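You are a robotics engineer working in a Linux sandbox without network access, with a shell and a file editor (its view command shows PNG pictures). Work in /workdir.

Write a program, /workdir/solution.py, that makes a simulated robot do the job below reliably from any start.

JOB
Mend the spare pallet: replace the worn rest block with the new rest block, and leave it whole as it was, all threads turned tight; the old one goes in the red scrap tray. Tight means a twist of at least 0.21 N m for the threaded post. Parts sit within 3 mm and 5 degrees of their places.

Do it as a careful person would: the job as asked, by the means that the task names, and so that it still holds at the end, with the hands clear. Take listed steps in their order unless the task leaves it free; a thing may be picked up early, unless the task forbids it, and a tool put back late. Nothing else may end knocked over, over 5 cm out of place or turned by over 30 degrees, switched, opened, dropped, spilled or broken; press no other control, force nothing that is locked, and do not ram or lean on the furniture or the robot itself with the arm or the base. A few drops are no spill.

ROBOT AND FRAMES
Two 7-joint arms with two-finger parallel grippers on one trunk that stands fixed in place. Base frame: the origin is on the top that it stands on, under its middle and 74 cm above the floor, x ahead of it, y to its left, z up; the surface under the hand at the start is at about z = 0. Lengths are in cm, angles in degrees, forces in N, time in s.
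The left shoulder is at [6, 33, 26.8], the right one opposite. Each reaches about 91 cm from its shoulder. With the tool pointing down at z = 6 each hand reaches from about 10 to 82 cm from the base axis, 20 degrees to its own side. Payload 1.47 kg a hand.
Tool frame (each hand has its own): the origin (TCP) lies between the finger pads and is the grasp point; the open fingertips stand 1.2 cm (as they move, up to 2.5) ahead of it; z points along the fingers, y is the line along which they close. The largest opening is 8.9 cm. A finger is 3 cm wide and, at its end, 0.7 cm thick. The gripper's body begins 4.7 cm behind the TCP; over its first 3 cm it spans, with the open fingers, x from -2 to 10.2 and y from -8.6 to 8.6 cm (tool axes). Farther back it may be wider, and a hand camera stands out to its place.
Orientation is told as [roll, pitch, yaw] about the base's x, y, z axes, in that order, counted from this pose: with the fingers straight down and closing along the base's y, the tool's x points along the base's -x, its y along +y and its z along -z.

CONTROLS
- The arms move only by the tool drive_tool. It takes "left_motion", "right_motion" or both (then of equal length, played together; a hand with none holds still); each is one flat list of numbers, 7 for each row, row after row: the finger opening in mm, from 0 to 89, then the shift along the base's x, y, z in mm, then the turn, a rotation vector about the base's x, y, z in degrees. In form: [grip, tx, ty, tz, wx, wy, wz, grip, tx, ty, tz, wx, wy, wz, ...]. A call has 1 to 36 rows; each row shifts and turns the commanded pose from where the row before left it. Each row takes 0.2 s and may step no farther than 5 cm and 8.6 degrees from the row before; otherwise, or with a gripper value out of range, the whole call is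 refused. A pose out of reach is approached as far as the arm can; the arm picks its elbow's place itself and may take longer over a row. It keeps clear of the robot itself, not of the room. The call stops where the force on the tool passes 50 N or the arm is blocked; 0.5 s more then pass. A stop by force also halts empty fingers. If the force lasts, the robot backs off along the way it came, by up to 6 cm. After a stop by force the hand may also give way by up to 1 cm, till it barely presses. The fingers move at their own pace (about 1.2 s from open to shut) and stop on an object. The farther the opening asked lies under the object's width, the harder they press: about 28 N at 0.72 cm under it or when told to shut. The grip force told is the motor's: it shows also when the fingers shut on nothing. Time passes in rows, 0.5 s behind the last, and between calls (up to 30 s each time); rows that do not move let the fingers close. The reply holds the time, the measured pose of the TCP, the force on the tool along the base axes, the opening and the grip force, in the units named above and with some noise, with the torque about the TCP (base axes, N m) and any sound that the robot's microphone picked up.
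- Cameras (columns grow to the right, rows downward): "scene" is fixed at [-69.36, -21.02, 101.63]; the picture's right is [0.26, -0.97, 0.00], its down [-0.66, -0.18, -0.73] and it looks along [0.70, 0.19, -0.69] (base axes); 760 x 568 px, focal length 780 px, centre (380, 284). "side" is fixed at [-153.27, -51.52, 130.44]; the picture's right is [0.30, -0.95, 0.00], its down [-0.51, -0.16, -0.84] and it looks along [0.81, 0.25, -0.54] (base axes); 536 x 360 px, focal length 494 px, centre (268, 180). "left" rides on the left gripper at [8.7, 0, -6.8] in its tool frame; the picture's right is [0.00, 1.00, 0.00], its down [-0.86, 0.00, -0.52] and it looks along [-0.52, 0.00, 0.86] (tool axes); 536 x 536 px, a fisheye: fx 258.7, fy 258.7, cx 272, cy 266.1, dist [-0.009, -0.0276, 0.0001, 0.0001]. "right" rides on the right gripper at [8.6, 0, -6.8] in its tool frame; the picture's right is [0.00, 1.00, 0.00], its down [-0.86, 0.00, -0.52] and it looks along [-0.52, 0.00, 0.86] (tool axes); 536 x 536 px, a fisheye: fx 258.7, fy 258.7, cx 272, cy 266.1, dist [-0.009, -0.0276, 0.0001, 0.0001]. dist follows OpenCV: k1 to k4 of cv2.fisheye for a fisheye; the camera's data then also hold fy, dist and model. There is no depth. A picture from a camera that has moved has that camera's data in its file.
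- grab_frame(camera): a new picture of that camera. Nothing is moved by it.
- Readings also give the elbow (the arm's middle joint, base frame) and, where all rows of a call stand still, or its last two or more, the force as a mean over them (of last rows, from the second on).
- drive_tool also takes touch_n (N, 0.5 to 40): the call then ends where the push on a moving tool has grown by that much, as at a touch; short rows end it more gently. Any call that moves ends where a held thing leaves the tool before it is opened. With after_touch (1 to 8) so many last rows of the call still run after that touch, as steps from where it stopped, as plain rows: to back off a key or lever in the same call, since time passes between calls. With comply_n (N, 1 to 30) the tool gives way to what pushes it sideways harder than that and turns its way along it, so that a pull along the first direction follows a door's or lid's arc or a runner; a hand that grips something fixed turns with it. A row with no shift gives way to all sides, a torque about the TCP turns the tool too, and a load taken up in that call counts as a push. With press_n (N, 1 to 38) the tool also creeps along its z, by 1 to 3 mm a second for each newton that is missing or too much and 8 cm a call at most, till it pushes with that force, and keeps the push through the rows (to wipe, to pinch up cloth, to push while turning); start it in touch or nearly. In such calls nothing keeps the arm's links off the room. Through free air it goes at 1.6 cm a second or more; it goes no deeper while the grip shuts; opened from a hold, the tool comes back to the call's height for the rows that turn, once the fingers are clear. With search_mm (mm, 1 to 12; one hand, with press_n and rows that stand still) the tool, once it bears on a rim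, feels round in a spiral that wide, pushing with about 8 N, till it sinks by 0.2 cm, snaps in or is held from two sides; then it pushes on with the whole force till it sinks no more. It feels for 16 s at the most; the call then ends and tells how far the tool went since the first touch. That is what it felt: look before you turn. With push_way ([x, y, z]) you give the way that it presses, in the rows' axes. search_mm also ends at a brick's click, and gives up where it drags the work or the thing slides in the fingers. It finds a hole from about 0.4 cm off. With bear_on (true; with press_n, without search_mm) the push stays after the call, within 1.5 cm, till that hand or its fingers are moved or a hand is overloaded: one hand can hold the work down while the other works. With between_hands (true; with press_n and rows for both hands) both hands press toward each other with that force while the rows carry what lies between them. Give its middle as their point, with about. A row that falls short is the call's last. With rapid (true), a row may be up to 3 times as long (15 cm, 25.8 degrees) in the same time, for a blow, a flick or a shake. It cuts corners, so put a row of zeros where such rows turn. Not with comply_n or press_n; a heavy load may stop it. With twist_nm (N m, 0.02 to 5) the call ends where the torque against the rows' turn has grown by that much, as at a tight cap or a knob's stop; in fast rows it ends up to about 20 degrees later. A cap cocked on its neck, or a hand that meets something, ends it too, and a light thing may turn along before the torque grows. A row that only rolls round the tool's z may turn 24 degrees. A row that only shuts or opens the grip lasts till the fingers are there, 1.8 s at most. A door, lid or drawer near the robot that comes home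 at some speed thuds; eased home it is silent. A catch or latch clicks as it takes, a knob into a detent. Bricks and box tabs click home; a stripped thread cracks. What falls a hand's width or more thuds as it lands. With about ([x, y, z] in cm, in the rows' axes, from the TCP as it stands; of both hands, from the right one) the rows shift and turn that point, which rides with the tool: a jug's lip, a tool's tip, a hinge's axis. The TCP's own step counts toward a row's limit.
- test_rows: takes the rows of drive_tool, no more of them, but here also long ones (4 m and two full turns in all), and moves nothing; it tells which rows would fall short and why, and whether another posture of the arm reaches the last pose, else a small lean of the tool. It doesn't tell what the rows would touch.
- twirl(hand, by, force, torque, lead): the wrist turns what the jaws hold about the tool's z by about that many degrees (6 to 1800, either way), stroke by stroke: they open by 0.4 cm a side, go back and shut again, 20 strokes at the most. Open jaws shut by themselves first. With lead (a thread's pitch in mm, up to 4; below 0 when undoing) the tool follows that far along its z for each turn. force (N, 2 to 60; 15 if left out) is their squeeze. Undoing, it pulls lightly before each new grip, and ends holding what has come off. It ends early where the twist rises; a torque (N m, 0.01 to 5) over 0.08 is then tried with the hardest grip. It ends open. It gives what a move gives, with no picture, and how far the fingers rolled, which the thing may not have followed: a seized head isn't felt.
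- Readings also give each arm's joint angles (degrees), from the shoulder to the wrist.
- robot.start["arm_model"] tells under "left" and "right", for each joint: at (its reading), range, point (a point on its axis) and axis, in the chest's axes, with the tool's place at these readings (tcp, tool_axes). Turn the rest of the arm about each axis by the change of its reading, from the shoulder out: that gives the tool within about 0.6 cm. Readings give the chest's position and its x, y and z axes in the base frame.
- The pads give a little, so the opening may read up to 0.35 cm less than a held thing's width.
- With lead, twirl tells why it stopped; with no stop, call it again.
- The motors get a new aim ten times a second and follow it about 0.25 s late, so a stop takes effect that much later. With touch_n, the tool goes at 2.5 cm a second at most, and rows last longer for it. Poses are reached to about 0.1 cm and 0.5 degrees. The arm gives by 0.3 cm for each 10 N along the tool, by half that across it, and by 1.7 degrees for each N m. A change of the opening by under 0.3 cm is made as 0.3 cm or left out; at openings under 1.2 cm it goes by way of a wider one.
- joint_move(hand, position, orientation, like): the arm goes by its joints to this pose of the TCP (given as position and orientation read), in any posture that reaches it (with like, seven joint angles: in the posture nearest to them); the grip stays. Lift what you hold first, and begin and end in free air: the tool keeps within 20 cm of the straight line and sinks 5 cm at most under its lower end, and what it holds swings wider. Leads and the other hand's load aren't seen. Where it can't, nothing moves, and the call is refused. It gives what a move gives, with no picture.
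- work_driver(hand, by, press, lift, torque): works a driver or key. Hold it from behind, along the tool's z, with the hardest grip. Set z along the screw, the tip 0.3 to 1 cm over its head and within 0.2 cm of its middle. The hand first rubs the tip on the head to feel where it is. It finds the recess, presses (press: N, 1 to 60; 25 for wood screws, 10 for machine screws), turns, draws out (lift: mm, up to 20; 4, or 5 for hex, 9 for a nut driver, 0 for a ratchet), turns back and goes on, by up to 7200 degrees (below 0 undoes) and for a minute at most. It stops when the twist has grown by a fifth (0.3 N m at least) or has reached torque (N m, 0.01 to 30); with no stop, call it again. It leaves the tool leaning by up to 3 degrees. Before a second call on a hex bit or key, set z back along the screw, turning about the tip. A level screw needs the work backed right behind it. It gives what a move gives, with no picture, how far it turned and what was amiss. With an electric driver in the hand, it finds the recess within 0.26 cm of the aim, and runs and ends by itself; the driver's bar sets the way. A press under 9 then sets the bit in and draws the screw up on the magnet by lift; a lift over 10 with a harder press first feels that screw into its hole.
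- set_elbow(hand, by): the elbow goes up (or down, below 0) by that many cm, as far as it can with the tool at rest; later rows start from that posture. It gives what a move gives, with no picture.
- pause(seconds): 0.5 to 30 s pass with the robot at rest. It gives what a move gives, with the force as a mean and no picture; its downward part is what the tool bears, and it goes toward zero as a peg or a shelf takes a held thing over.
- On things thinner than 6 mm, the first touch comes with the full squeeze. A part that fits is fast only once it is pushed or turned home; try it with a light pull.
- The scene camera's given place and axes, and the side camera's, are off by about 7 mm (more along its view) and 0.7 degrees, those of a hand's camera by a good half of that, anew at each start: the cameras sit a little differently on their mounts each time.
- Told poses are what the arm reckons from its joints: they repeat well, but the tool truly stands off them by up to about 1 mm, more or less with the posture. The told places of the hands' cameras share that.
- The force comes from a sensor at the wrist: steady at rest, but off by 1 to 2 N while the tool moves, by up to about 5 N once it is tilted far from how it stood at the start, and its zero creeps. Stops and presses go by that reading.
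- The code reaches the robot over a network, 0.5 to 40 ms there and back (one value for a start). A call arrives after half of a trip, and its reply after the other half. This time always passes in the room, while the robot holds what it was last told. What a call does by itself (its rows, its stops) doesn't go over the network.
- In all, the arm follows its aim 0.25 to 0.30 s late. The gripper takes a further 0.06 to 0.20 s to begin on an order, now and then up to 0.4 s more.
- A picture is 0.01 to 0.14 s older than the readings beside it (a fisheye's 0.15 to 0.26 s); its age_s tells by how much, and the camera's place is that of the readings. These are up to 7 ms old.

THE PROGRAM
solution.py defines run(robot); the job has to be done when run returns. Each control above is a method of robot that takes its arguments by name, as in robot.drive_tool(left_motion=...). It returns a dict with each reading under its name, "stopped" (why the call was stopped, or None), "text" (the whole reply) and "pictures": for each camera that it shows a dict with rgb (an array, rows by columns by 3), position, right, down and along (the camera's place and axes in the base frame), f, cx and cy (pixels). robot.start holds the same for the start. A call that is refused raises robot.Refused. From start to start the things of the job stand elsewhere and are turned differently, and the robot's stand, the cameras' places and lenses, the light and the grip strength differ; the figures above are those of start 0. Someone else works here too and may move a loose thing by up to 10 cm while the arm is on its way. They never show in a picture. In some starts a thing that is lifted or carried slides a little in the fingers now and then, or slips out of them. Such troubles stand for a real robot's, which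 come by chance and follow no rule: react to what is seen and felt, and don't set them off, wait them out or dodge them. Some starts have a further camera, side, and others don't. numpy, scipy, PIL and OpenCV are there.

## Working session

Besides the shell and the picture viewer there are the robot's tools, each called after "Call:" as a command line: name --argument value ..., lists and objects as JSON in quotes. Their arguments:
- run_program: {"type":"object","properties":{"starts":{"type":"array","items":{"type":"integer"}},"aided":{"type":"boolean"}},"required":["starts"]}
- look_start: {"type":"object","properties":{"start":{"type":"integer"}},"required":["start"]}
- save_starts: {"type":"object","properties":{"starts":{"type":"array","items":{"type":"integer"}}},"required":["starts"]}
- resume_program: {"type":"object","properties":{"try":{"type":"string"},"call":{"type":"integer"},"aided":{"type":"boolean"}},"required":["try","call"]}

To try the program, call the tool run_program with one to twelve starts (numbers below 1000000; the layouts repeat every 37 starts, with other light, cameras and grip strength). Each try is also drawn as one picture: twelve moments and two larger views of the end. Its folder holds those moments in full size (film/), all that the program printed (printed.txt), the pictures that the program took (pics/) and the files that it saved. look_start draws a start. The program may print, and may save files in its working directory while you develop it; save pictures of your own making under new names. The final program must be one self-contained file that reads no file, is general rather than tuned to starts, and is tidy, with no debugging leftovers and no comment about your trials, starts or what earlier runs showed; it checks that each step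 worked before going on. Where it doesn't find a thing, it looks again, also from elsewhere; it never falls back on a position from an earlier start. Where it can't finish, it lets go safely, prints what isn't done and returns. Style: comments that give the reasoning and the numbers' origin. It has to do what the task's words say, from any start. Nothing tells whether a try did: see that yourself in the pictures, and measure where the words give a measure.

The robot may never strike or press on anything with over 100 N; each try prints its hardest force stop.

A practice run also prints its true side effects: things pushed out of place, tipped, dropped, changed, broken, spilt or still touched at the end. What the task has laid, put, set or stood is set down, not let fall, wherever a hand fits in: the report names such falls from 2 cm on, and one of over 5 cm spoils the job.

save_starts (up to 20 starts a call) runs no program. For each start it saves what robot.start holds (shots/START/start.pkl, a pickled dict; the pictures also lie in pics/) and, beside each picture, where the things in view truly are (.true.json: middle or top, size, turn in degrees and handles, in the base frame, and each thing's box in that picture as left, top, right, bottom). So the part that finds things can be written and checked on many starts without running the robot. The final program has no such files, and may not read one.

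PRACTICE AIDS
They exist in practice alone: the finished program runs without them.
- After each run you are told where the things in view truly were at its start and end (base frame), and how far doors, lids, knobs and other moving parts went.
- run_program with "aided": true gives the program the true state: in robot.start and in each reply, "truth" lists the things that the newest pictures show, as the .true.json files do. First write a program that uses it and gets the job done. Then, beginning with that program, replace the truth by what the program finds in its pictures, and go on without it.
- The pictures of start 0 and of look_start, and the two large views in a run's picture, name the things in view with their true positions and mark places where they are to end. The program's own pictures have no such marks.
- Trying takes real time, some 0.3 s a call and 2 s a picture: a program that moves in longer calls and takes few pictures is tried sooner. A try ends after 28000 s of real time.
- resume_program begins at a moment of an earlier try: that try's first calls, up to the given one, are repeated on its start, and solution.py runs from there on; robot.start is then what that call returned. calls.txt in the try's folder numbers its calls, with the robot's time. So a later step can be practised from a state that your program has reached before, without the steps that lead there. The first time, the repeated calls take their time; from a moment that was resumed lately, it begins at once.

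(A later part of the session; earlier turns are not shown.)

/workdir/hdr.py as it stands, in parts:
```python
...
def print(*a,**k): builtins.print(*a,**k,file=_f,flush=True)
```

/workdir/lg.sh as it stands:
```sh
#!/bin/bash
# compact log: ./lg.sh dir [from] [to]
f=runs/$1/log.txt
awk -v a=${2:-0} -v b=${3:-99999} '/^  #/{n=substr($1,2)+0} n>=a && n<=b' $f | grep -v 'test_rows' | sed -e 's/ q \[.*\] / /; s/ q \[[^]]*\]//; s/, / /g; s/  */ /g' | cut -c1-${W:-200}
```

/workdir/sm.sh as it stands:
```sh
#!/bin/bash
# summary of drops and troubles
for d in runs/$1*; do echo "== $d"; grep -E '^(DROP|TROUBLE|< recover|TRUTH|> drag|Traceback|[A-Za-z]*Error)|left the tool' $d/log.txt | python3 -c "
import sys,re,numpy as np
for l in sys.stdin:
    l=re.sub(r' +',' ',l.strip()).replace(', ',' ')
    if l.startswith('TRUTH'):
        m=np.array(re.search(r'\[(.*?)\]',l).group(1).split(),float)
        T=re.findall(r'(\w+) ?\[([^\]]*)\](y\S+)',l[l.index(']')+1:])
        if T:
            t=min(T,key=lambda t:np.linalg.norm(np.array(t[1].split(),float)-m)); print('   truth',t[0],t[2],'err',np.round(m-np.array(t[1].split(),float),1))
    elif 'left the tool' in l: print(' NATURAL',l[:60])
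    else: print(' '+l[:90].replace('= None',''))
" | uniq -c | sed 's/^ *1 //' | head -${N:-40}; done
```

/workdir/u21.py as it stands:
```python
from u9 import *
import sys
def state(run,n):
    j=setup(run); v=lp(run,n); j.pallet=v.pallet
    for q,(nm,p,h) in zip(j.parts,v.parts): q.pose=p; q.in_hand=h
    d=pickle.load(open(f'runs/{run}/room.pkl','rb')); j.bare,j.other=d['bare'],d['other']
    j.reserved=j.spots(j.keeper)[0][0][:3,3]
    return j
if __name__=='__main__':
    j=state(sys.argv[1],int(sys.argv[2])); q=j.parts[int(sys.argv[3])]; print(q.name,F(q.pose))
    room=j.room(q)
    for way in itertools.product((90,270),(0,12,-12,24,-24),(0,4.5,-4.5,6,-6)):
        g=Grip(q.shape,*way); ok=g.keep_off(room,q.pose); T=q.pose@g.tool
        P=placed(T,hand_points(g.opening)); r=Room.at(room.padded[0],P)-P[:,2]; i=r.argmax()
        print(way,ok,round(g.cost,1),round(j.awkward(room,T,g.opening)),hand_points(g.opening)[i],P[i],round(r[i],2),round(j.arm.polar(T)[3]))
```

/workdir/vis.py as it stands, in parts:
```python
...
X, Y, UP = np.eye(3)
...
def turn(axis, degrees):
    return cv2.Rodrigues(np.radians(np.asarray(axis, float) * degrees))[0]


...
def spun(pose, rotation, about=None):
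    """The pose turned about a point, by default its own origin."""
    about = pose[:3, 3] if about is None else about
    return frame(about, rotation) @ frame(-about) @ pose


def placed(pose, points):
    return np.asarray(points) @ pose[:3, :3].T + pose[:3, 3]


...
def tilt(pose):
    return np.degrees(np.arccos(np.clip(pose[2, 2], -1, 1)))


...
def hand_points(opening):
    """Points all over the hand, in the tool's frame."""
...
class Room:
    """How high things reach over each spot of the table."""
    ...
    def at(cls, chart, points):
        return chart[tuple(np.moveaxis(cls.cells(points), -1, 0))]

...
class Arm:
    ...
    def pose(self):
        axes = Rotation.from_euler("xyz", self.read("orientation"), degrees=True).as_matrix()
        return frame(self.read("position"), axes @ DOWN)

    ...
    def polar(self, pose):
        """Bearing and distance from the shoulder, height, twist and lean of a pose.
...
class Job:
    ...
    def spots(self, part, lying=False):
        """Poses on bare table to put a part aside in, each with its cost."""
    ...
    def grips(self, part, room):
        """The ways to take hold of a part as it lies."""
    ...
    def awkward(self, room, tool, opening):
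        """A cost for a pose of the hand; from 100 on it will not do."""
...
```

Call:
run_program --starts '[74,77,80,81,82,83,84,85]' --aided true

```text
start 74: the program ran to its end; ended at 894 s after 573 calls; force stops 0; side effects: none; picture: runs/030_start74/film.png
truly, at the start (base frame, cm): new rest block middle [3.9, 13.3, 3.3], turned -126.0 degrees; keeper plate middle [27.0, 22.5, 4.1], turned -135.0 degrees; threaded post middle [31.3, 26.7, 11.5], turned -135.0 degrees; threaded post middle [22.8, 18.2, 11.5], turned -135.0 degrees; worn rest block middle [27.0, 22.5, 5.7], turned -135.0 degrees; red scrap tray top [12.1, -10.8, 0.4], turned -119.0 degrees; post stand middle [41.9, 44.0, 1.5], turned -171.0 degrees; leaflet middle [54.8, 3.6, 13.3], turned -122.0 degrees; spare pallet middle [30.7, 18.8, 3.0], turned -135.0 degrees
truly, at the end (base frame, cm): new rest block middle [27.0, 22.5, 5.7], turned 45.0 degrees; keeper plate middle [27.0, 22.5, 4.1], turned 46.0 degrees; threaded post middle [31.2, 26.7, 11.4], turned -135.0 degrees; threaded post middle [22.8, 18.2, 11.4], turned 180.0 degrees; worn rest block middle [12.2, -10.9, 3.7], turned 151.0 degrees; red scrap tray top [12.1, -10.8, 0.4], turned -119.0 degrees; spare pallet middle [30.7, 18.7, 3.0], turned -135.0 degrees; post stand middle [41.9, 44.0, 1.5], turned -171.0 degrees; leaflet middle [54.8, 3.6, 13.3], turned -122.0 degrees; scrap tray middle [12.1, -10.8, 2.5], turned -119.0 degrees
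Trouble to take the keeper plate off: it slipped out of the fingers.
Trouble to put the new block on: it slipped out of the fingers.
Trouble to put the keeper plate back: the hand could not get round it.
Trouble to put the keeper plate back: the arm was stopped: stopped in row 6 (left hand): the held thing left the tool; the commanded pose is now the measured one.
Trouble to put the keeper plate back: it slipped out of the fingers.
The pallet is mended.

start 77: the program ran to its end; ended at 904 s after 627 calls; force stops 0; side effects: none; picture: runs/030_start77/film.png
truly, at the start (base frame, cm): new rest block middle [12.5, 11.2, 3.3], turned 59.0 degrees; keeper plate middle [27.0, 29.6, 4.1], turned -135.0 degrees; threaded post middle [31.3, 33.8, 11.5], turned -135.0 degrees; threaded post middle [22.8, 25.3, 11.5], turned -135.0 degrees; worn rest block middle [27.0, 29.6, 5.7], turned -135.0 degrees; red scrap tray top [16.8, -5.9, 0.4], turned -138.0 degrees; post stand middle [44.7, 45.8, 1.5], turned -115.0 degrees; spare pallet middle [30.7, 25.8, 3.0], turned -135.0 degrees
truly, at the end (base frame, cm): new rest block middle [27.0, 29.6, 5.7], turned 45.0 degrees; keeper plate middle [27.0, 29.6, 4.1], turned 45.0 degrees; threaded post middle [31.2, 33.8, 11.4], turned -127.0 degrees; threaded post middle [22.7, 25.4, 11.4], turned -163.0 degrees; worn rest block middle [16.6, -5.8, 3.7], turned 132.0 degrees; red scrap tray top [16.8, -5.9, 0.4], turned -138.0 degrees; spare pallet middle [30.7, 25.9, 3.0], turned -135.0 degrees; post stand middle [44.7, 45.8, 1.5], turned -115.0 degrees; leaflet middle [60.7, 4.9, 13.3], turned -135.0 degrees
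Trouble to take the keeper plate off: it slipped out of the fingers.
Trouble to put the keeper plate back: the hand could not get round it.
Trouble to put the keeper plate back: it slipped out of the fingers.
The pallet is mended.

start 80: the program ran to its end; ended at 49 s after 616 calls; force stops 0; side effects: none; picture: runs/030_start80/film.png
truly, at the start (base frame, cm): new rest block middle [11.6, 20.7, 3.3], turned 130.0 degrees; keeper plate middle [27.0, 22.5, 4.1], turned -135.0 degrees; threaded post middle [31.3, 26.7, 11.5], turned -135.0 degrees; threaded post middle [22.8, 18.2, 11.5], turned -135.0 degrees; worn rest block middle [27.0, 22.5, 5.7], turned -135.0 degrees; red scrap tray top [12.9, -8.7, 0.4], turned -153.0 degrees; spare pallet middle [30.7, 18.8, 3.0], turned -135.0 degrees; post stand middle [49.7, 37.5, 1.5], turned -163.0 degrees
truly, at the end (base frame, cm): new rest block middle [11.6, 20.7, 3.3], turned 130.0 degrees; keeper plate middle [27.0, 22.5, 4.1], turned -135.0 degrees; threaded post middle [31.3, 26.7, 11.5], turned -135.0 degrees; threaded post middle [22.8, 18.2, 11.5], turned -135.0 degrees; worn rest block middle [27.0, 22.5, 5.7], turned -135.0 degrees; red scrap tray top [12.9, -8.7, 0.4], turned -153.0 degrees
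Not done: find the things, and all after it (the scrap tray is nowhere to be seen).

start 81: the program ran to its end; ended at 809 s after 544 calls; force stops 0; side effects: none; picture: runs/030_start81/film.png
truly, at the start (base frame, cm): new rest block middle [27.2, -50.9, 3.3], turned 143.0 degrees; keeper plate middle [27.0, -29.6, 4.1], turned -45.0 degrees; threaded post middle [22.8, -25.3, 11.5], turned -45.0 degrees; threaded post middle [31.3, -33.8, 11.5], turned -45.0 degrees; worn rest block middle [27.0, -29.6, 5.7], turned -45.0 degrees; red scrap tray top [51.7, -44.5, 0.4], turned -11.0 degrees; leaflet middle [49.0, -3.8, 13.3], turned -49.0 degrees; scrap tray middle [51.7, -44.5, 2.5], turned -11.0 degrees; spare pallet middle [30.7, -25.8, 3.0], turned -45.0 degrees
truly, at the end (base frame, cm): new rest block middle [26.9, -29.5, 5.7], turned 135.0 degrees; keeper plate middle [26.9, -29.5, 4.1], turned -45.0 degrees; threaded post middle [22.7, -25.3, 11.4], turned -99.0 degrees; threaded post middle [31.2, -33.8, 11.4], turned -28.0 degrees; worn rest block middle [51.5, -44.4, 3.7], turned -101.0 degrees; red scrap tray top [51.7, -44.5, 0.4], turned -11.0 degrees; spare pallet middle [30.7, -25.8, 3.0], turned -45.0 degrees; post stand middle [13.7, -12.9, 1.5], turned -42.0 degrees; leaflet middle [49.0, -3.8, 13.3], turned -49.0 degrees; scrap tray middle [51.7, -44.5, 2.5], turned -11.0 degrees
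Trouble to put the worn block in the tray: it slipped out of the fingers.
Trouble to put the keeper plate back: it slipped out of the fingers.
Trouble to screw post 2 on: the arm fell short.
The pallet is mended.

start 82: the program ran to its end; ended at 889 s after 586 calls; force stops 0; side effects: none; picture: runs/030_start82/film.png
truly, at the start (base frame, cm): new rest block middle [27.6, -50.8, 3.3], turned 81.0 degrees; keeper plate middle [27.0, -29.6, 4.1], turned -45.0 degrees; threaded post middle [22.8, -25.3, 11.5], turned -45.0 degrees; threaded post middle [31.3, -33.8, 11.5], turned -45.0 degrees; worn rest block middle [27.0, -29.6, 5.7], turned -45.0 degrees; red scrap tray top [57.8, -42.7, 0.4], turned -24.0 degrees; leaflet middle [45.4, -7.1, 13.3], turned -47.0 degrees; spare pallet middle [30.7, -25.8, 3.0], turned -45.0 degrees; scrap tray middle [57.8, -42.7, 2.5], turned -24.0 degrees; post stand middle [9.8, -12.5, 1.5], turned -62.0 degrees
truly, at the end (base frame, cm): new rest block middle [27.0, -29.5, 5.7], turned 135.0 degrees; keeper plate middle [27.0, -29.5, 4.1], turned -46.0 degrees; threaded post middle [22.8, -25.3, 11.4], turned -73.0 degrees; threaded post middle [31.3, -33.8, 11.4], turned -101.0 degrees; worn rest block middle [57.6, -42.9, 3.7], turned -54.0 degrees; red scrap tray top [57.8, -42.7, 0.4], turned -24.0 degrees; spare pallet middle [30.7, -25.8, 3.0], turned -45.0 degrees; leaflet middle [45.4, -7.1, 13.3], turned -47.0 degrees; post stand middle [9.8, -12.5, 1.5], turned -62.0 degrees; scrap tray middle [57.8, -42.7, 2.5], turned -24.0 degrees
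Trouble to take post 2 off: the arm fell short.
Trouble to take the keeper plate off: it slipped out of the fingers.
Trouble to put the worn block in the tray: the arm was stopped: stopped in row 8 (right hand): the held thing left the tool; the commanded pose is now the measured one.
Trouble to put the keeper plate back: it slipped out of the fingers.
Trouble to put the keeper plate back: it slipped out of the fingers.
Trouble to screw post 1 on: it sits too far askew in the fingers to be turned.
The pallet is mended.

start 83: the program ran to its end; ended at 457 s after 332 calls; force stops 0; side effects: none; picture: runs/030_start83/film.png
truly, at the start (base frame, cm): new rest block middle [0.5, 16.1, 3.3], turned -3.0 degrees; keeper plate middle [27.0, 29.6, 4.1], turned -135.0 degrees; threaded post middle [31.3, 33.8, 11.5], turned -135.0 degrees; threaded post middle [22.8, 25.3, 11.5], turned -135.0 degrees; worn rest block middle [27.0, 29.6, 5.7], turned -135.0 degrees; red scrap tray top [16.2, -4.8, 0.4], turned -147.0 degrees; post stand middle [44.1, 45.2, 1.5], turned -98.0 degrees; spare pallet middle [30.7, 25.8, 3.0], turned -135.0 degrees
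truly, at the end (base frame, cm): new rest block middle [0.5, 16.1, 3.3], turned -3.0 degrees; keeper plate middle [24.0, 49.6, 0.5], turned -105.0 degrees; threaded post middle [36.1, 56.6, 6.9], turned -31.0 degrees; threaded post middle [15.0, 10.7, 6.9], turned -23.0 degrees; worn rest block middle [32.2, 3.8, 2.2], turned 120.0 degrees; red scrap tray top [15.7, -5.2, 0.4], turned -147.0 degrees; leaflet middle [54.4, 6.8, 13.3], turned -121.0 degrees; spare pallet middle [30.7, 25.9, 3.0], turned -135.0 degrees; scrap tray middle [15.7, -5.2, 2.5], turned -147.0 degrees
Trouble to take post 2 off: it slipped out of the fingers.
Trouble to put the worn block in the tray: it slipped out of the fingers.
Trouble to put the worn block in the tray: the hand could not get round it.
Trouble to put the worn block in the tray: the hand could not get round it.
Trouble to put the worn block in the tray: the hand could not get round it.
Trouble to put the worn block in the tray: the hand could not get round it.
Trouble to put the worn block in the tray: the hand could not get round it.
Trouble to put the worn block in the tray: the hand could not get round it.
Not done: put the worn block in the tray, and all after it (the hand could not get round it).

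start 84: the program ran to its end; ended at 881 s after 578 calls; force stops 0; side effects: none; picture: runs/030_start84/film.png
truly, at the start (base frame, cm): new rest block middle [33.3, -47.0, 3.3], turned 52.0 degrees; keeper plate middle [27.0, -22.5, 4.1], turned -45.0 degrees; threaded post middle [22.8, -18.2, 11.5], turned -45.0 degrees; threaded post middle [31.3, -26.7, 11.5], turned -45.0 degrees; worn rest block middle [27.0, -22.5, 5.7], turned -45.0 degrees; red scrap tray top [51.5, -34.6, 0.4], turned -65.0 degrees; leaflet middle [58.7, -3.6, 13.3], turned -40.0 degrees; spare pallet middle [30.7, -18.8, 3.0], turned -45.0 degrees; post stand middle [15.7, -1.2, 1.5], turned -75.0 degrees; scrap tray middle [51.5, -34.6, 2.5], turned -65.0 degrees
truly, at the end (base frame, cm): new rest block middle [27.0, -22.4, 5.7], turned 135.0 degrees; keeper plate middle [27.0, -22.5, 4.1], turned 135.0 degrees; threaded post middle [22.7, -18.2, 11.4], turned 60.0 degrees; threaded post middle [31.2, -26.7, 11.4], turned -124.0 degrees; worn rest block middle [51.5, -34.4, 3.7], turned -6.0 degrees; red scrap tray top [51.5, -34.6, 0.4], turned -65.0 degrees; spare pallet middle [30.7, -18.7, 3.0], turned -45.0 degrees; post stand middle [15.7, -1.2, 1.5], turned -75.0 degrees; scrap tray middle [51.5, -34.6, 2.5], turned -65.0 degrees; leaflet middle [58.7, -3.6, 13.3], turned -40.0 degrees
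Trouble to take post 1 off: it is not where it was.
Trouble to take the keeper plate off: it slipped out of the fingers.
Trouble to put the worn block in the tray: it slipped out of the fingers.
Trouble to put the keeper plate back: the hand could not get round it.
Trouble to put the keeper plate back: it slipped out of the fingers.
The pallet is mended.

start 85: the program ran to its end; ended at 740 s after 490 calls; force stops 0; side effects: none; picture: runs/030_start85/film.png
truly, at the start (base frame, cm): new rest block middle [13.5, 12.6, 3.3], turned 92.0 degrees; keeper plate middle [27.0, 29.6, 4.1], turned -135.0 degrees; threaded post middle [31.3, 33.8, 11.5], turned -135.0 degrees; threaded post middle [22.8, 25.3, 11.5], turned -135.0 degrees; worn rest block middle [27.0, 29.6, 5.7], turned -135.0 degrees; red scrap tray top [21.7, -6.7, 0.4], turned -123.0 degrees; post stand middle [47.4, 41.2, 1.5], turned -116.0 degrees; scrap tray middle [21.7, -6.7, 2.5], turned -123.0 degrees
truly, at the end (base frame, cm): new rest block middle [27.0, 29.6, 5.7], turned -135.0 degrees; keeper plate middle [27.1, 29.6, 4.1], turned 45.0 degrees; threaded post middle [31.3, 33.8, 11.4], turned -126.0 degrees; threaded post middle [22.8, 25.4, 11.4], turned -163.0 degrees; worn rest block middle [21.8, -6.4, 3.7], turned 148.0 degrees; red scrap tray top [21.7, -6.7, 0.4], turned -123.0 degrees; spare pallet middle [30.7, 25.9, 3.0], turned -135.0 degrees; post stand middle [47.4, 41.2, 1.5], turned -116.0 degrees; leaflet middle [52.3, 9.1, 13.3], turned -137.0 degrees; scrap tray middle [21.7, -6.7, 2.5], turned -123.0 degrees
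Trouble to take the keeper plate off: it slipped out of the fingers.
Trouble to take the keeper plate off: it slipped out of the fingers.
Trouble to put the keeper plate back: the hand could not get round it.
The pallet is mended.
```

```bash
cd /workdir && head -60 runs/030_start80/log.txt | grep -v "every row\|drift" | sed -e 's/, / /g; s/  */ /g; s/ F \[.* q / q /; s/None t:.*//' | cut -c1-220; grep -c test_rows runs/030_start80/log.txt; grep -v test_rows runs/030_start80/log.txt | tail -25 | cut -c1-150; for s in 81 82; do echo == $s; grep -B5 -m1 "TROUBLE the arm fell" runs/030_start$s/log.txt | sed -e 's/, / /g; s/  */ /g' | cut -c1-220; done; N=30 ./sm.sh 030_start83
```

```text
> attempt find the things 
> survey
 #1 t1.0 n1 [32.72 -33.01 35.97] [0.0 0.0 -0.1] q [60 -55 -33 128 -27 101 -145] e [-2 -53 47] 
 #2 t2.2 n3 [29.05 -33.04 36.01] [0.0 0.0 -0.1] q [58 -60 -28 131 -24 104 -143] e [-4 -54 46] 
 #3 ELBOW t3.6 [29.03 -33.03 36.02] [-0.1 0.0 -0.1] q [18 -49 -10 133 -8 95 -169] e [-11.5 -39.5 50.0] 
 #4 t4.3 n1 touch_n=8 [29.0 -33.01 36.04] [0.0 -0.1 -0.1] q [19 -49 -11 133 -8 95 -168] e [-11 -40 50] 
 #5 t5.1 n1 [32.19 33.26 37.4] [0.0 0.0 0.0] q [62 -55 -32 125 -27 104 -144] e [-2 53 47] 
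 #6 t5.8 n1 [32.19 33.26 37.4] [0.0 0.0 0.0] q [62 -55 -32 125 -27 104 -144] e [-2 53 47] 
 #8 t9.3 n14 [28.9 23.52 28.97] [0.0 -0.1 -82.3] q [116 -88 -38 138 -46 120 -175] e [21 58 32] 
 #9 ELBOW t10.1 [28.89 23.52 28.96] [0.0 -0.1 -82.3] q [116 -88 -38 138 -46 120 -175] e [21.49 57.9 31.9] 
 #10 picture
 #11 test_rows left hand would fall short: row 7 8 9 (row 7: the arm would meet the robot's body; short by 0.0 cm and 6.0 degrees; another posture of the arm reaches the last pose)
 #12 test_rows left hand would fall short: row 7 8 9 (row 7: the arm would meet the robot's body; short by 0.0 cm and 3.0 degrees; another posture of the arm reaches the last pose)
 #13 test_rows left hand would fall short: row 6 7 8 (row 6: the arm would meet the robot's body; short by 0.0 cm and 3.0 degrees; another posture of the arm reaches the last pose)
 #14 test_rows left hand would fall short: row 7 8 9 (row 7: the arm would meet the robot's body; short by 0.0 cm and 6.0 degrees; another posture of the arm reaches the last pose)
 #15 test_rows left hand would fall short: row 7 8 9 (row 7: the arm would meet the robot's body; short by 0.0 cm and 3.0 degrees; another posture of the arm reaches the last pose)
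 #16 test_rows left hand would fall short: row 6 7 8 (row 6: the arm would meet the robot's body; short by 0.0 cm and 3.0 degrees; another posture of the arm reaches the last pose)
 #17 test_rows left hand would fall short: row 7 8 9 (row 7: the arm would meet the robot's body; short by 0.0 cm and 6.0 degrees; another posture of the arm reaches the last pose)
 #18 test_rows left hand would fall short: row 7 8 9 (row 7: the arm would meet the robot's body; short by 0.0 cm and 3.0 degrees; another posture of the arm reaches the last pose)
 #19 test_rows left hand would fall short: row 6 7 8 (row 6: the arm would meet the robot's body; short by 0.0 cm and 3.0 degrees; another posture of the arm reaches the last pose)
 #20 test_rows left hand would fall short: row 7 8 9 (row 7: the arm would meet the robot's body; short by 0.0 cm and 6.0 degrees; another posture of the arm reaches the last pose)
 #21 test_rows left hand would fall short: row 7 8 9 (row 7: the arm would meet the robot's body; short by 0.0 cm and 3.0 degrees; another posture of the arm reaches the last pose)
 #22 test_rows left hand would fall short: row 6 7 8 (row 6: the arm would meet the robot's body; short by 0.0 cm and 3.0 degrees; another posture of the arm reaches the last pose)
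 #23 test_rows left hand would fall short: row 7 8 9 (row 7: the arm would meet the robot's body; short by 0.8 cm and 6.0 degrees; another posture of the arm reaches the last pose)
 #24 test_rows left hand would fall short: row 7 8 9 (row 7: the arm would meet the robot's body; short by 0.8 cm and 6.0 degrees; another posture of the arm reaches the last pose)
 #25 test_rows left hand would fall short: row 6 7 8 9 (row 6: the arm would meet the robot's body; short by 0.4 cm and 3.0 degrees; another posture of the arm reaches the last pose)
 #26 test_rows left hand would fall short: row 7 8 9 (row 7: the arm would meet the robot's body; short by 0.8 cm and 6.0 degrees; another posture of the arm reaches the last pose)
 #27 test_rows left hand would fall short: row 7 8 9 (row 7: the arm would meet the robot's body; short by 0.7 cm and 6.0 degrees; another posture of the arm reaches the last pose)
 #28 test_rows left hand would fall short: row 6 7 8 9 (row 6: the arm would meet the robot's body; short by 0.5 cm and 4.0 degrees; another posture of the arm reaches the last pose)
 #29 test_rows left hand would fall short: row 6 7 8 (row 6: the arm would meet the robot's body; short by 0.7 cm and 6.0 degrees; another posture of the arm reaches the last pose)
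 #30 test_rows left hand would fall short: row 7 8 9 10 (row 7: the arm would meet the robot's body; short by 1.2 cm and 4.0 degrees; another posture of the arm reaches the last pose)
 #31 test_rows left hand would fall short: row 7 8 9 10 (row 7: the arm would meet the robot's body; short by 0.9 cm and 3.0 degrees; another posture of the arm reaches the last pose)
 #32 test_rows left hand would fall short: row 6 7 8 9 10 (row 6: the arm would meet the robot's body; short by 0.6 cm and 2.0 degrees; another posture of the arm reaches the last pose)
 #33 test_rows left hand would fall short: row 8 9 10 (row 8: the arm would meet the robot's body; short by 0.8 cm and 7.0 degrees; another posture of the arm reaches the last pose)
 #34 test_rows left hand would fall short: row 8 9 10 (row 8: the arm would meet the robot's body; short by 0.2 cm and 7.0 degrees; another posture of the arm reaches the last pose)
 #35 test_rows left hand would fall short: row 6 7 8 9 (row 6: the arm would meet the robot's body; short by 1.2 cm and 4.0 degrees; another posture of the arm reaches the last pose)
 #36 test_rows left hand would fall short: row 6 7 8 9 (row 6: the arm would meet the robot's body; short by 0.3 cm and 1.0 degrees; another posture of the arm reaches the last pose)
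 #37 test_rows left hand would fall short: row 5 6 7 8 9 (row 5: the arm would meet the robot's body; short by 1.0 cm and 2.0 degrees; another posture of the arm reaches the last pose)
 #38 test_rows left hand would fall short: row 7 8 9 10 (row 7: the arm would meet the robot's body; short by 1.2 cm and 4.0 degrees; another posture of the arm reaches the last pose)
 #39 test_rows left hand would fall short: row 6 7 8 9 (row 6: the arm would meet the robot's body; short by 1.2 cm and 4.0 degrees; another posture of the arm reaches the last pose)
 #40 test_rows left hand would fall short: row 8 9 10 11 (row 8: the arm would meet the robot's body; short by 1.5 cm and 5.0 degrees; another posture of the arm reaches the last pose)
 #41 test_rows left hand would fall short: row 6 7 8 9 10 11 (row 6: the arm would meet the robot's body; short by 0.4 cm and 1.0 degrees; another posture of the arm reaches the last pose)
 #42 test_rows left hand would fall short: row 9 10 11 12 (row 9: the arm would meet the robot's body; short by 0.6 cm and 5.0 degrees; another posture of the arm reaches the last pose)
 #43 test_rows left hand would fall short: row 6 7 8 9 10 11 12 (row 6: the arm would meet the robot's body; short by 0.8 cm and 7.0 degrees; another posture of the arm reaches the last pose)
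 #44 test_rows left hand would fall short: row 9 10 11 12 (row 9: the arm would meet the robot's body; short by 0.3 cm and 2.0 degrees; another posture of the arm reaches the last pose)
 #45 test_rows left hand would fall short: row 7 8 9 10 11 12 (row 7: the arm would meet the robot's body; short by 0.7 cm and 7.0 degrees; another posture of the arm reaches the last pose)
 #46 test_rows left hand would fall short: row 9 10 11 12 (row 9: the arm would meet the robot's body; short by 0.9 cm and 7.0 degrees; another posture of the arm reaches the last pose)
 #47 test_rows left hand would fall short: row 7 8 9 10 11 12 13 (row 7: the arm would meet the robot's body; short by 0.8 cm and 1.0 degrees; another posture of the arm reaches the last pose)
 #48 test_rows left hand would fall short: row 9 10 11 12 13 (row 9: the arm would meet the robot's body; short by 2.0 cm and 2.0 degrees; another posture of the arm reaches the last pose)
 #49 test_rows left hand would fall short: row 6 7 8 9 10 11 12 13 (row 6: the arm would meet the robot's body; short by 1.6 cm and 2.0 degrees; another posture of the arm reaches the last pose)
 #50 test_rows left hand would fall short: row 8 9 10 11 12 13 (row 8: the arm would meet the robot's body; short by 1.6 cm and 2.0 degrees; another posture of the arm reaches the last pose)
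 #51 test_rows left hand would fall short: row 7 8 9 10 11 12 (row 7: the arm would meet the robot's body; short by 1.6 cm and 2.0 degrees; another posture of the arm reaches the last pose)
 #52 test_rows left hand would fall short: row 10 11 12 13 14 (row 10: the arm would meet the robot's body; short by 0.6 cm and 3.0 degrees; another posture of the arm reaches the last pose)
 #53 test_rows left hand would fall short: row 5 6 7 8 9 10 11 12 13 14 (row 5: the arm would meet the robot's body; short by 0.3 cm and 2.0 degrees; another posture of the arm reaches the last pose)
 #54 test_rows left hand would fall short: row 11 12 13 14 (row 11: the arm would meet the robot's body; short by 1.4 cm and 5.0 degrees; another posture of the arm reaches the last pose)
 #55 test_rows left hand would fall short: row 6 7 8 9 10 11 12 13 14 (row 6: the arm would meet the robot's body; short by 0.4 cm and 2.0 degrees; another posture of the arm reaches the last pose)
 #56 test_rows left hand would fall short: row 9 10 11 12 13 14 (row 9: the arm would meet the robot's body; short by 0.3 cm and 2.0 degrees; another posture of the arm reaches the last pose)
593
  #205 ELBOW t20.5 [24.01, 64.11, 31.91] [-0.1, 0.2, -10.1] q [77, -102, -27, 114, -71, 153, -175] e [1.71, 62.4, 25.1] None t: 20.5 left_position: [2
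drift [ 0.01 -0.07 -0.09] [-0.06  0.21 -0.1 ]
  #206 picture
< search = None  
  #316 t28.2 n19 [26.29, 7.64, 31.96] [-0.1, 0.2, -120.7] F [0.1, 0.0, 0.0] T 0.0 w 8.88 0.0 q [175, -97, -33, 120, -61, 142, -175] e [36, 32, 27] 
  #317 ELBOW t29.0 [26.33, 7.7, 31.98] [-0.1, 0.2, -120.8] q [175, -97, -33, 120, -61, 142, -175] e [35.78, 32.59, 27.42] None t: 29.0 left_position: 
drift [0.04 0.06 0.02] [-0.  -0.  -0.1]
  #318 picture
< search = None  
  #416 t34.7 n10 [42.06, 33.13, 32.0] [0.1, -0.3, -70.2] F [0.21, 0.21, -0.23] T 0.0 w 8.88 0.0 q [140, -104, -24, 113, -72, 155, -175] e [30, 51, 24]
  #417 ELBOW t35.6 [42.06, 33.1, 31.99] [0.0, -0.3, -70.3] q [140, -104, -24, 113, -72, 155, -175] e [29.99, 50.51, 24.5] None t: 35.6 left_position: 
drift [ 0.06  0.1  -0.01] [-0.28 -0.1  -0.3 ]
  #418 picture
< search = None  
  #516 t43.5 n21 [-11.99, 64.28, 32.01] [0.0, -0.1, 50.1] F [-0.1, -0.13, -0.25] T 0.0 w 8.88 0.1 q [20, -104, -24, 113, -72, 155, -174] e [-21, 45, 2
  #517 ELBOW t44.4 [-11.97, 64.29, 32.01] [0.0, -0.1, 50.0] q [20, -104, -24, 113, -72, 155, -174] e [-21.09, 45.1, 24.61] None t: 44.4 left_position:
drift [0.03 0.11 0.01] [ 0.08 -0.06 -0.  ]
  #518 picture
< search = None  
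  #615 picture
< search = None  
!! discover the scrap tray is nowhere to be seen
!! survey the scrap tray is nowhere to be seen
!! attempt the scrap tray is nowhere to be seen
  #616 t49.1 n2 [-11.95, 64.29, 35.97] [0.0, -0.1, 50.0] F [0.4, 0.2, 0.0] T 0.0 w 8.88 0.0 q [21, -96, -23, 106, -69, 155, -174] e [-21, 45, 28] 
== 81
< sight_load <post [ 40.79 -56.57 0. ]y149.7t0.0 hand [ 0.59 0.13 12.31]y179.9t179.8> = view 
< fit_pallet = None 
< check_pallet = None pallet [ 26.9 -29.57 2.4 ]y-45.2t0.0 
 #339 t539.9 n1 [31.51 -34.23 19.79] [1.0 0.0 -51.8] F [-0.1 3.2 16.9] T 0.02 w 2.96 26.0 q [1 -45 -4 159 -2 65 -129] e [-11 -34 51] 
 #340 t541.0 n3 [31.78 -34.31 19.74] [1.2 -0.6 -51.9] F [-0.1 1.3 29.9] T 0.0 w 2.96 25.1 q [1 -44 -4 159 -2 64 -129] e [-11 -33 51] 
TROUBLE the arm fell short
== 82
drift [-0.03 0.01 0.2 ] [-0.28 0.16 -0.16]
DROP take post 0.47 [ 40.58 -41.04 4.56]y-108.7t0.4
 #123 t226.1 n2 [40.61 -40.97 16.27] [0.0 -0.4 -115.3] F [0.19 -0.56 0.17] T 0.0 w 3.15 28.0 q [13 -19 -25 146 -10 52 -69] e [2 -36 56] 
 #124 test_rows every row is in reach
 #125 t229.3 n13 [42.32 -42.51 14.32] [-0.3 0.4 173.4] F [-1.26 0.77 15.52] T 0.02 w 3.15 27.3 q [5 -12 -19 144 -5 47 -4] e [5 -35 57] 
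TROUBLE the arm fell short
== runs/030_start83
 DROP take post 0.73 [17.34 15.3 4. ]y131.3t0.2
 TROUBLE it slipped out of the fingers
   truth thre y-53.0t90 err [-0.2  0.1  0. ]
 < recover <post [9.75 5.11 1.44]y37.3t89.3>  cpu2.3
 DROP put the worn 0.75 [23.06 2.3 6.9 ]y172.7t0.3
 TROUBLE it slipped out of the fingers
   truth worn y126.0t100 err [-0.1  0.1  0.1]
 < recover <worn block [23.55 3.2 2.86]y125.4t100.6>  cpu4.1
      6  TROUBLE the hand could not get round it
```

```bash
cd /workdir && n=$(grep -n "^TRUTH" runs/030_start83/log.txt | tail -1 | cut -d: -f1); sed -n "$n,\$p" runs/030_start83/log.txt | grep "choose\|would fall\|^> drag" | sed -e 's/, / /g; s/  */ /g' | cut -c1-190 | head -24; ./lg.sh 030_start81 326 345 | cut -c1-170; cat > u22.py <<'E'
from u21 import *
import sys
run=sys.argv[1]; j=state(run,int(sorted(glob.glob(f'runs/{run}/p*.pkl'))[int(sys.argv[2])][-7:-4])); q=j.parts[int(sys.argv[3])]; q.in_hand=None; print(F(q.pose))
def why(q,goals):
    room=j.room(q); G=j.grips(q,room); print('grips',len(G))
    for g in G:
        T=q.pose@g.tool; P=placed(T,hand_points(g.opening)); r=Room.at(room.padded[0],P)-P[:,2]; i=r.argmax()
        a=j.awkward(room,T,g.opening)
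        best=min((j.awkward(room,spun(goal,turn(UP,s),placed(goal,q.shape.middle))@g.tool,g.opening) for goal,_ in goals for s in range(0,360,30)))
        if tilt(T)>90: print(f"w{g.width:.1f} lean{180-tilt(T):.0f} tw{j.arm.polar(T)[3]:.0f} a{a:.0f} end{best:.0f}",hand_points(g.opening)[i],P[i],round(r[i],1))
why(q,j.spots(q))
print([ (n.name,F(n.pose)) for n in j.parts])
E
python3 u22.py 030_start83 -1 3
```

```text
< choose <worn block [23.55 3.2 2.86]y125.4t100.6> = None 
< choose <worn block [23.55 3.2 2.86]y125.4t100.6> = (<grip w5.4 [-0. 0.35 3.3 ] lean90 c3.7> [29.03 2.1 2.77]y120.0t100.0) 
< choose <worn block [29.14 2.17 2.9 ]y120.2t100.0> = None 
< choose <worn block [29.14 2.17 2.9 ]y120.2t100.0> = (<grip w5.4 [-0. 0.27 3.3 ] lean90 c3.5> [29.03 2.1 2.77]y120.0t100.0) 
< choose <worn block [29.09 2.17 2.92]y119.9t100.5> = None 
< choose <worn block [29.09 2.17 2.92]y119.9t100.5> = (<grip w5.4 [-0. 0.29 3.3 ] lean90 c3.6> [29.03 2.1 2.77]y120.0t100.0) 
< choose <worn block [29.04 2.16 2.89]y120.3t99.9> = None 
< choose <worn block [29.04 2.16 2.89]y120.3t99.9> = (<grip w5.4 [-0. 0.28 3.3 ] lean90 c3.6> [29.03 2.1 2.78]y120.0t100.0) 
< choose <worn block [29.15 2.12 2.85]y119.7t99.9> = None 
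< choose <worn block [29.15 2.12 2.85]y119.7t99.9> = (<grip w5.4 [-0. 0.32 3.3 ] lean90 c3.6> [29.03 2.1 2.78]y120.0t100.0) 
< choose <worn block [29.14 2.19 2.85]y120.3t99.9> = None 
< choose <worn block [29.14 2.19 2.85]y120.3t99.9> = (<grip w5.4 [-0. 0.32 3.3 ] lean90 c3.6> [29.03 2.1 2.78]y120.0t100.0) 
 #326 t523.6 n13 [40.75 -56.63 18.49] [0.0 -0.2 149.6] F [-0.33 -0.2 0.3] T 0.01 w 5.17 0.1 
drift [-0.08 -0.03 -0.21] [ 0.1 0.17 -0.12]
 #327 picture
< confirm <post [ 40.81 -56.54 0. ]y149.7t0.0> = 0.07 
 #328 t524.5 n1 [40.73 -56.55 16.62] [0.0 -0.1 149.6] F [-0.1 0.4 0.1] T 0.01 w 5.17 0.1 
 #329 t527.4 n12 touch_n=5 [40.78 -56.56 11.54] [0.0 -0.1 149.6] F [-0.01 0.17 0.42] T 0.03 w 5.17 0.1 
 #330 picture
< confirm <post [ 40.79 -56.57 0. ]y149.7t0.0> = 0.04 
 #331 t529.3 n3 [40.78 -56.56 11.55] [0.0 -0.1 149.6] F [-0.02 0.29 0.67] T 0.02 w 2.93 25.4 
 #332 t530.7 n4 touch_n=12 [40.76 -56.53 13.06] [0.0 -0.1 149.6] F [-0.2 0.0 -1.1] T 0.0 w 2.93 25.4 
< take <post [ 40.79 -56.57 0. ]y149.7t0.0 hand [ 0.04 0. 11.55]y179.9t179.9> = None 
> fit_on <post [ 40.79 -56.57 0. ]y149.7t0.0 hand [ 0.04 0. 11.55]y179.9t179.9> [ 31.13 -33.83 4.6 ]y-51.8t0.0
 #334 t532.7 n7 [38.84 -52.27 13.72] [0.2 0.2 -177.5] F [-0.3 0.07 0.52] T 0.01 w 3.36 0.0 
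drift [-0.06 -0. -0.15] [-0.18 -0.21 -0.07]
DROP screw post 0.24 [ 38.92 -52.31 2.17]y-177.4t0.4
 #335 t534.1 n2 [38.88 -52.3 13.82] [0.4 0.3 -177.6] F [-0.12 -0.37 1.37] T 0.01 w 3.08 28.3 
 #337 t538.7 n20 [31.36 -33.86 19.79] [0.3 -0.2 -51.8] F [-0.96 0.85 15.0] T 0.02 w 2.96 25.3 
drift [0. 0. 0.] [0. 0. 0.]
 #338 picture
< sight_load <post [ 40.79 -56.57 0. ]y149.7t0.0 hand [ 0.59 0.13 12.31]y179.9t179.8> = view 
< fit_pallet = None 
< check_pallet = None pallet [ 26.9 -29.57 2.4 ]y-45.2t0.0 
 #339 t539.9 n1 [31.51 -34.23 19.79] [1.0 0.0 -51.8] F [-0.1 3.2 16.9] T 0.02 w 2.96 26.0 
 #340 t541.0 n3 [31.78 -34.31 19.74] [1.2 -0.6 -51.9] F [-0.1 1.3 29.9] T 0.0 w 2.96 25.1 
TROUBLE the arm fell short
!! fit_on the arm fell short
!! run_in the arm fell short
> let_go
 #341 t543.0 n7 touch_n=12 [31.05 -34.34 19.88] [-0.2 0.0 -52.0] F [-0.3 0.23 -0.66] T 0.01 w 2.96 25.2 
TROUBLE the arm fell short
 #342 t544.0 n36 touch_n=3 [31.07 -34.36 19.73] [-0.2 -0.1 -51.9] F [-0.4 0.2 0.7] T 0.02 w 2.96 24.9 STOP row 2 (right hand): the force on the tool changed by as much as
 #343 t545.1 n1 [31.07 -34.36 19.72] [-0.2 0.0 -51.9] F [0.02 0.23 0.42] T 0.01 w 4.35 0.0 
 #344 t548.3 n13 touch_n=15 [31.04 -34.35 25.68] [-0.1 -0.1 -51.9] F [-0.2 0.0 0.3] T 0.0 w 4.35 0.0 
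< let_go = None 
> recover <post [ 30.79 -33.86 7.42]y-51.8t0.2 LOST>
[29.2   2.12  2.92]y120.1t100.3
grips 16
w5.4 lean55 tw-104 a111 end10 [ -4.5  -5.5 -24. ] [55.45 10.94 12.61] 7.4
w5.4 lean40 tw-103 a16 end110 [ -4.5   -5.5  -10.67] [44.67  4.71  8.03] -0.0
w5.4 lean25 tw-102 a14 end113 [-1.5  -4.2   1.91] [35.06  0.67  0.43] -0.4
w5.4 lean10 tw-102 a5 end117 [-1.5  -4.2   1.91] [35.14  0.72  0.45] -0.5
w5.4 lean55 tw76 a110 end7 [  4.5   5.5 -24. ] [55.45 10.94 12.61] 7.4
w5.4 lean40 tw77 a107 end12 [10.4  1.8 -7.5] [44.93  9.16  1.82] 2.2
w5.4 lean25 tw78 a13 end114 [10.4   1.8  -6.25] [43.84  8.52  4.01] -0.0
w5.4 lean10 tw78 a6 end118 [1.5  4.2  1.91] [35.14  0.72  0.45] -0.5
[('post', '[35.91 56.69  0.  ]y-150.1t0.0'), ('post', '[14.77 10.86  0.  ]y149.8t0.0'), ('keeper plate', '[23.8  49.72  0.  ]y-105.2t0.0'), ('worn block', '[29.2   2.12  2.92]y120.1t100.3'), ('scrap tray', '[15.83 -4.8   0.  ]y32.6t0.0'), ('new block', '[ 0.39 16.32  0.  ]y177.2t0.0')]
```

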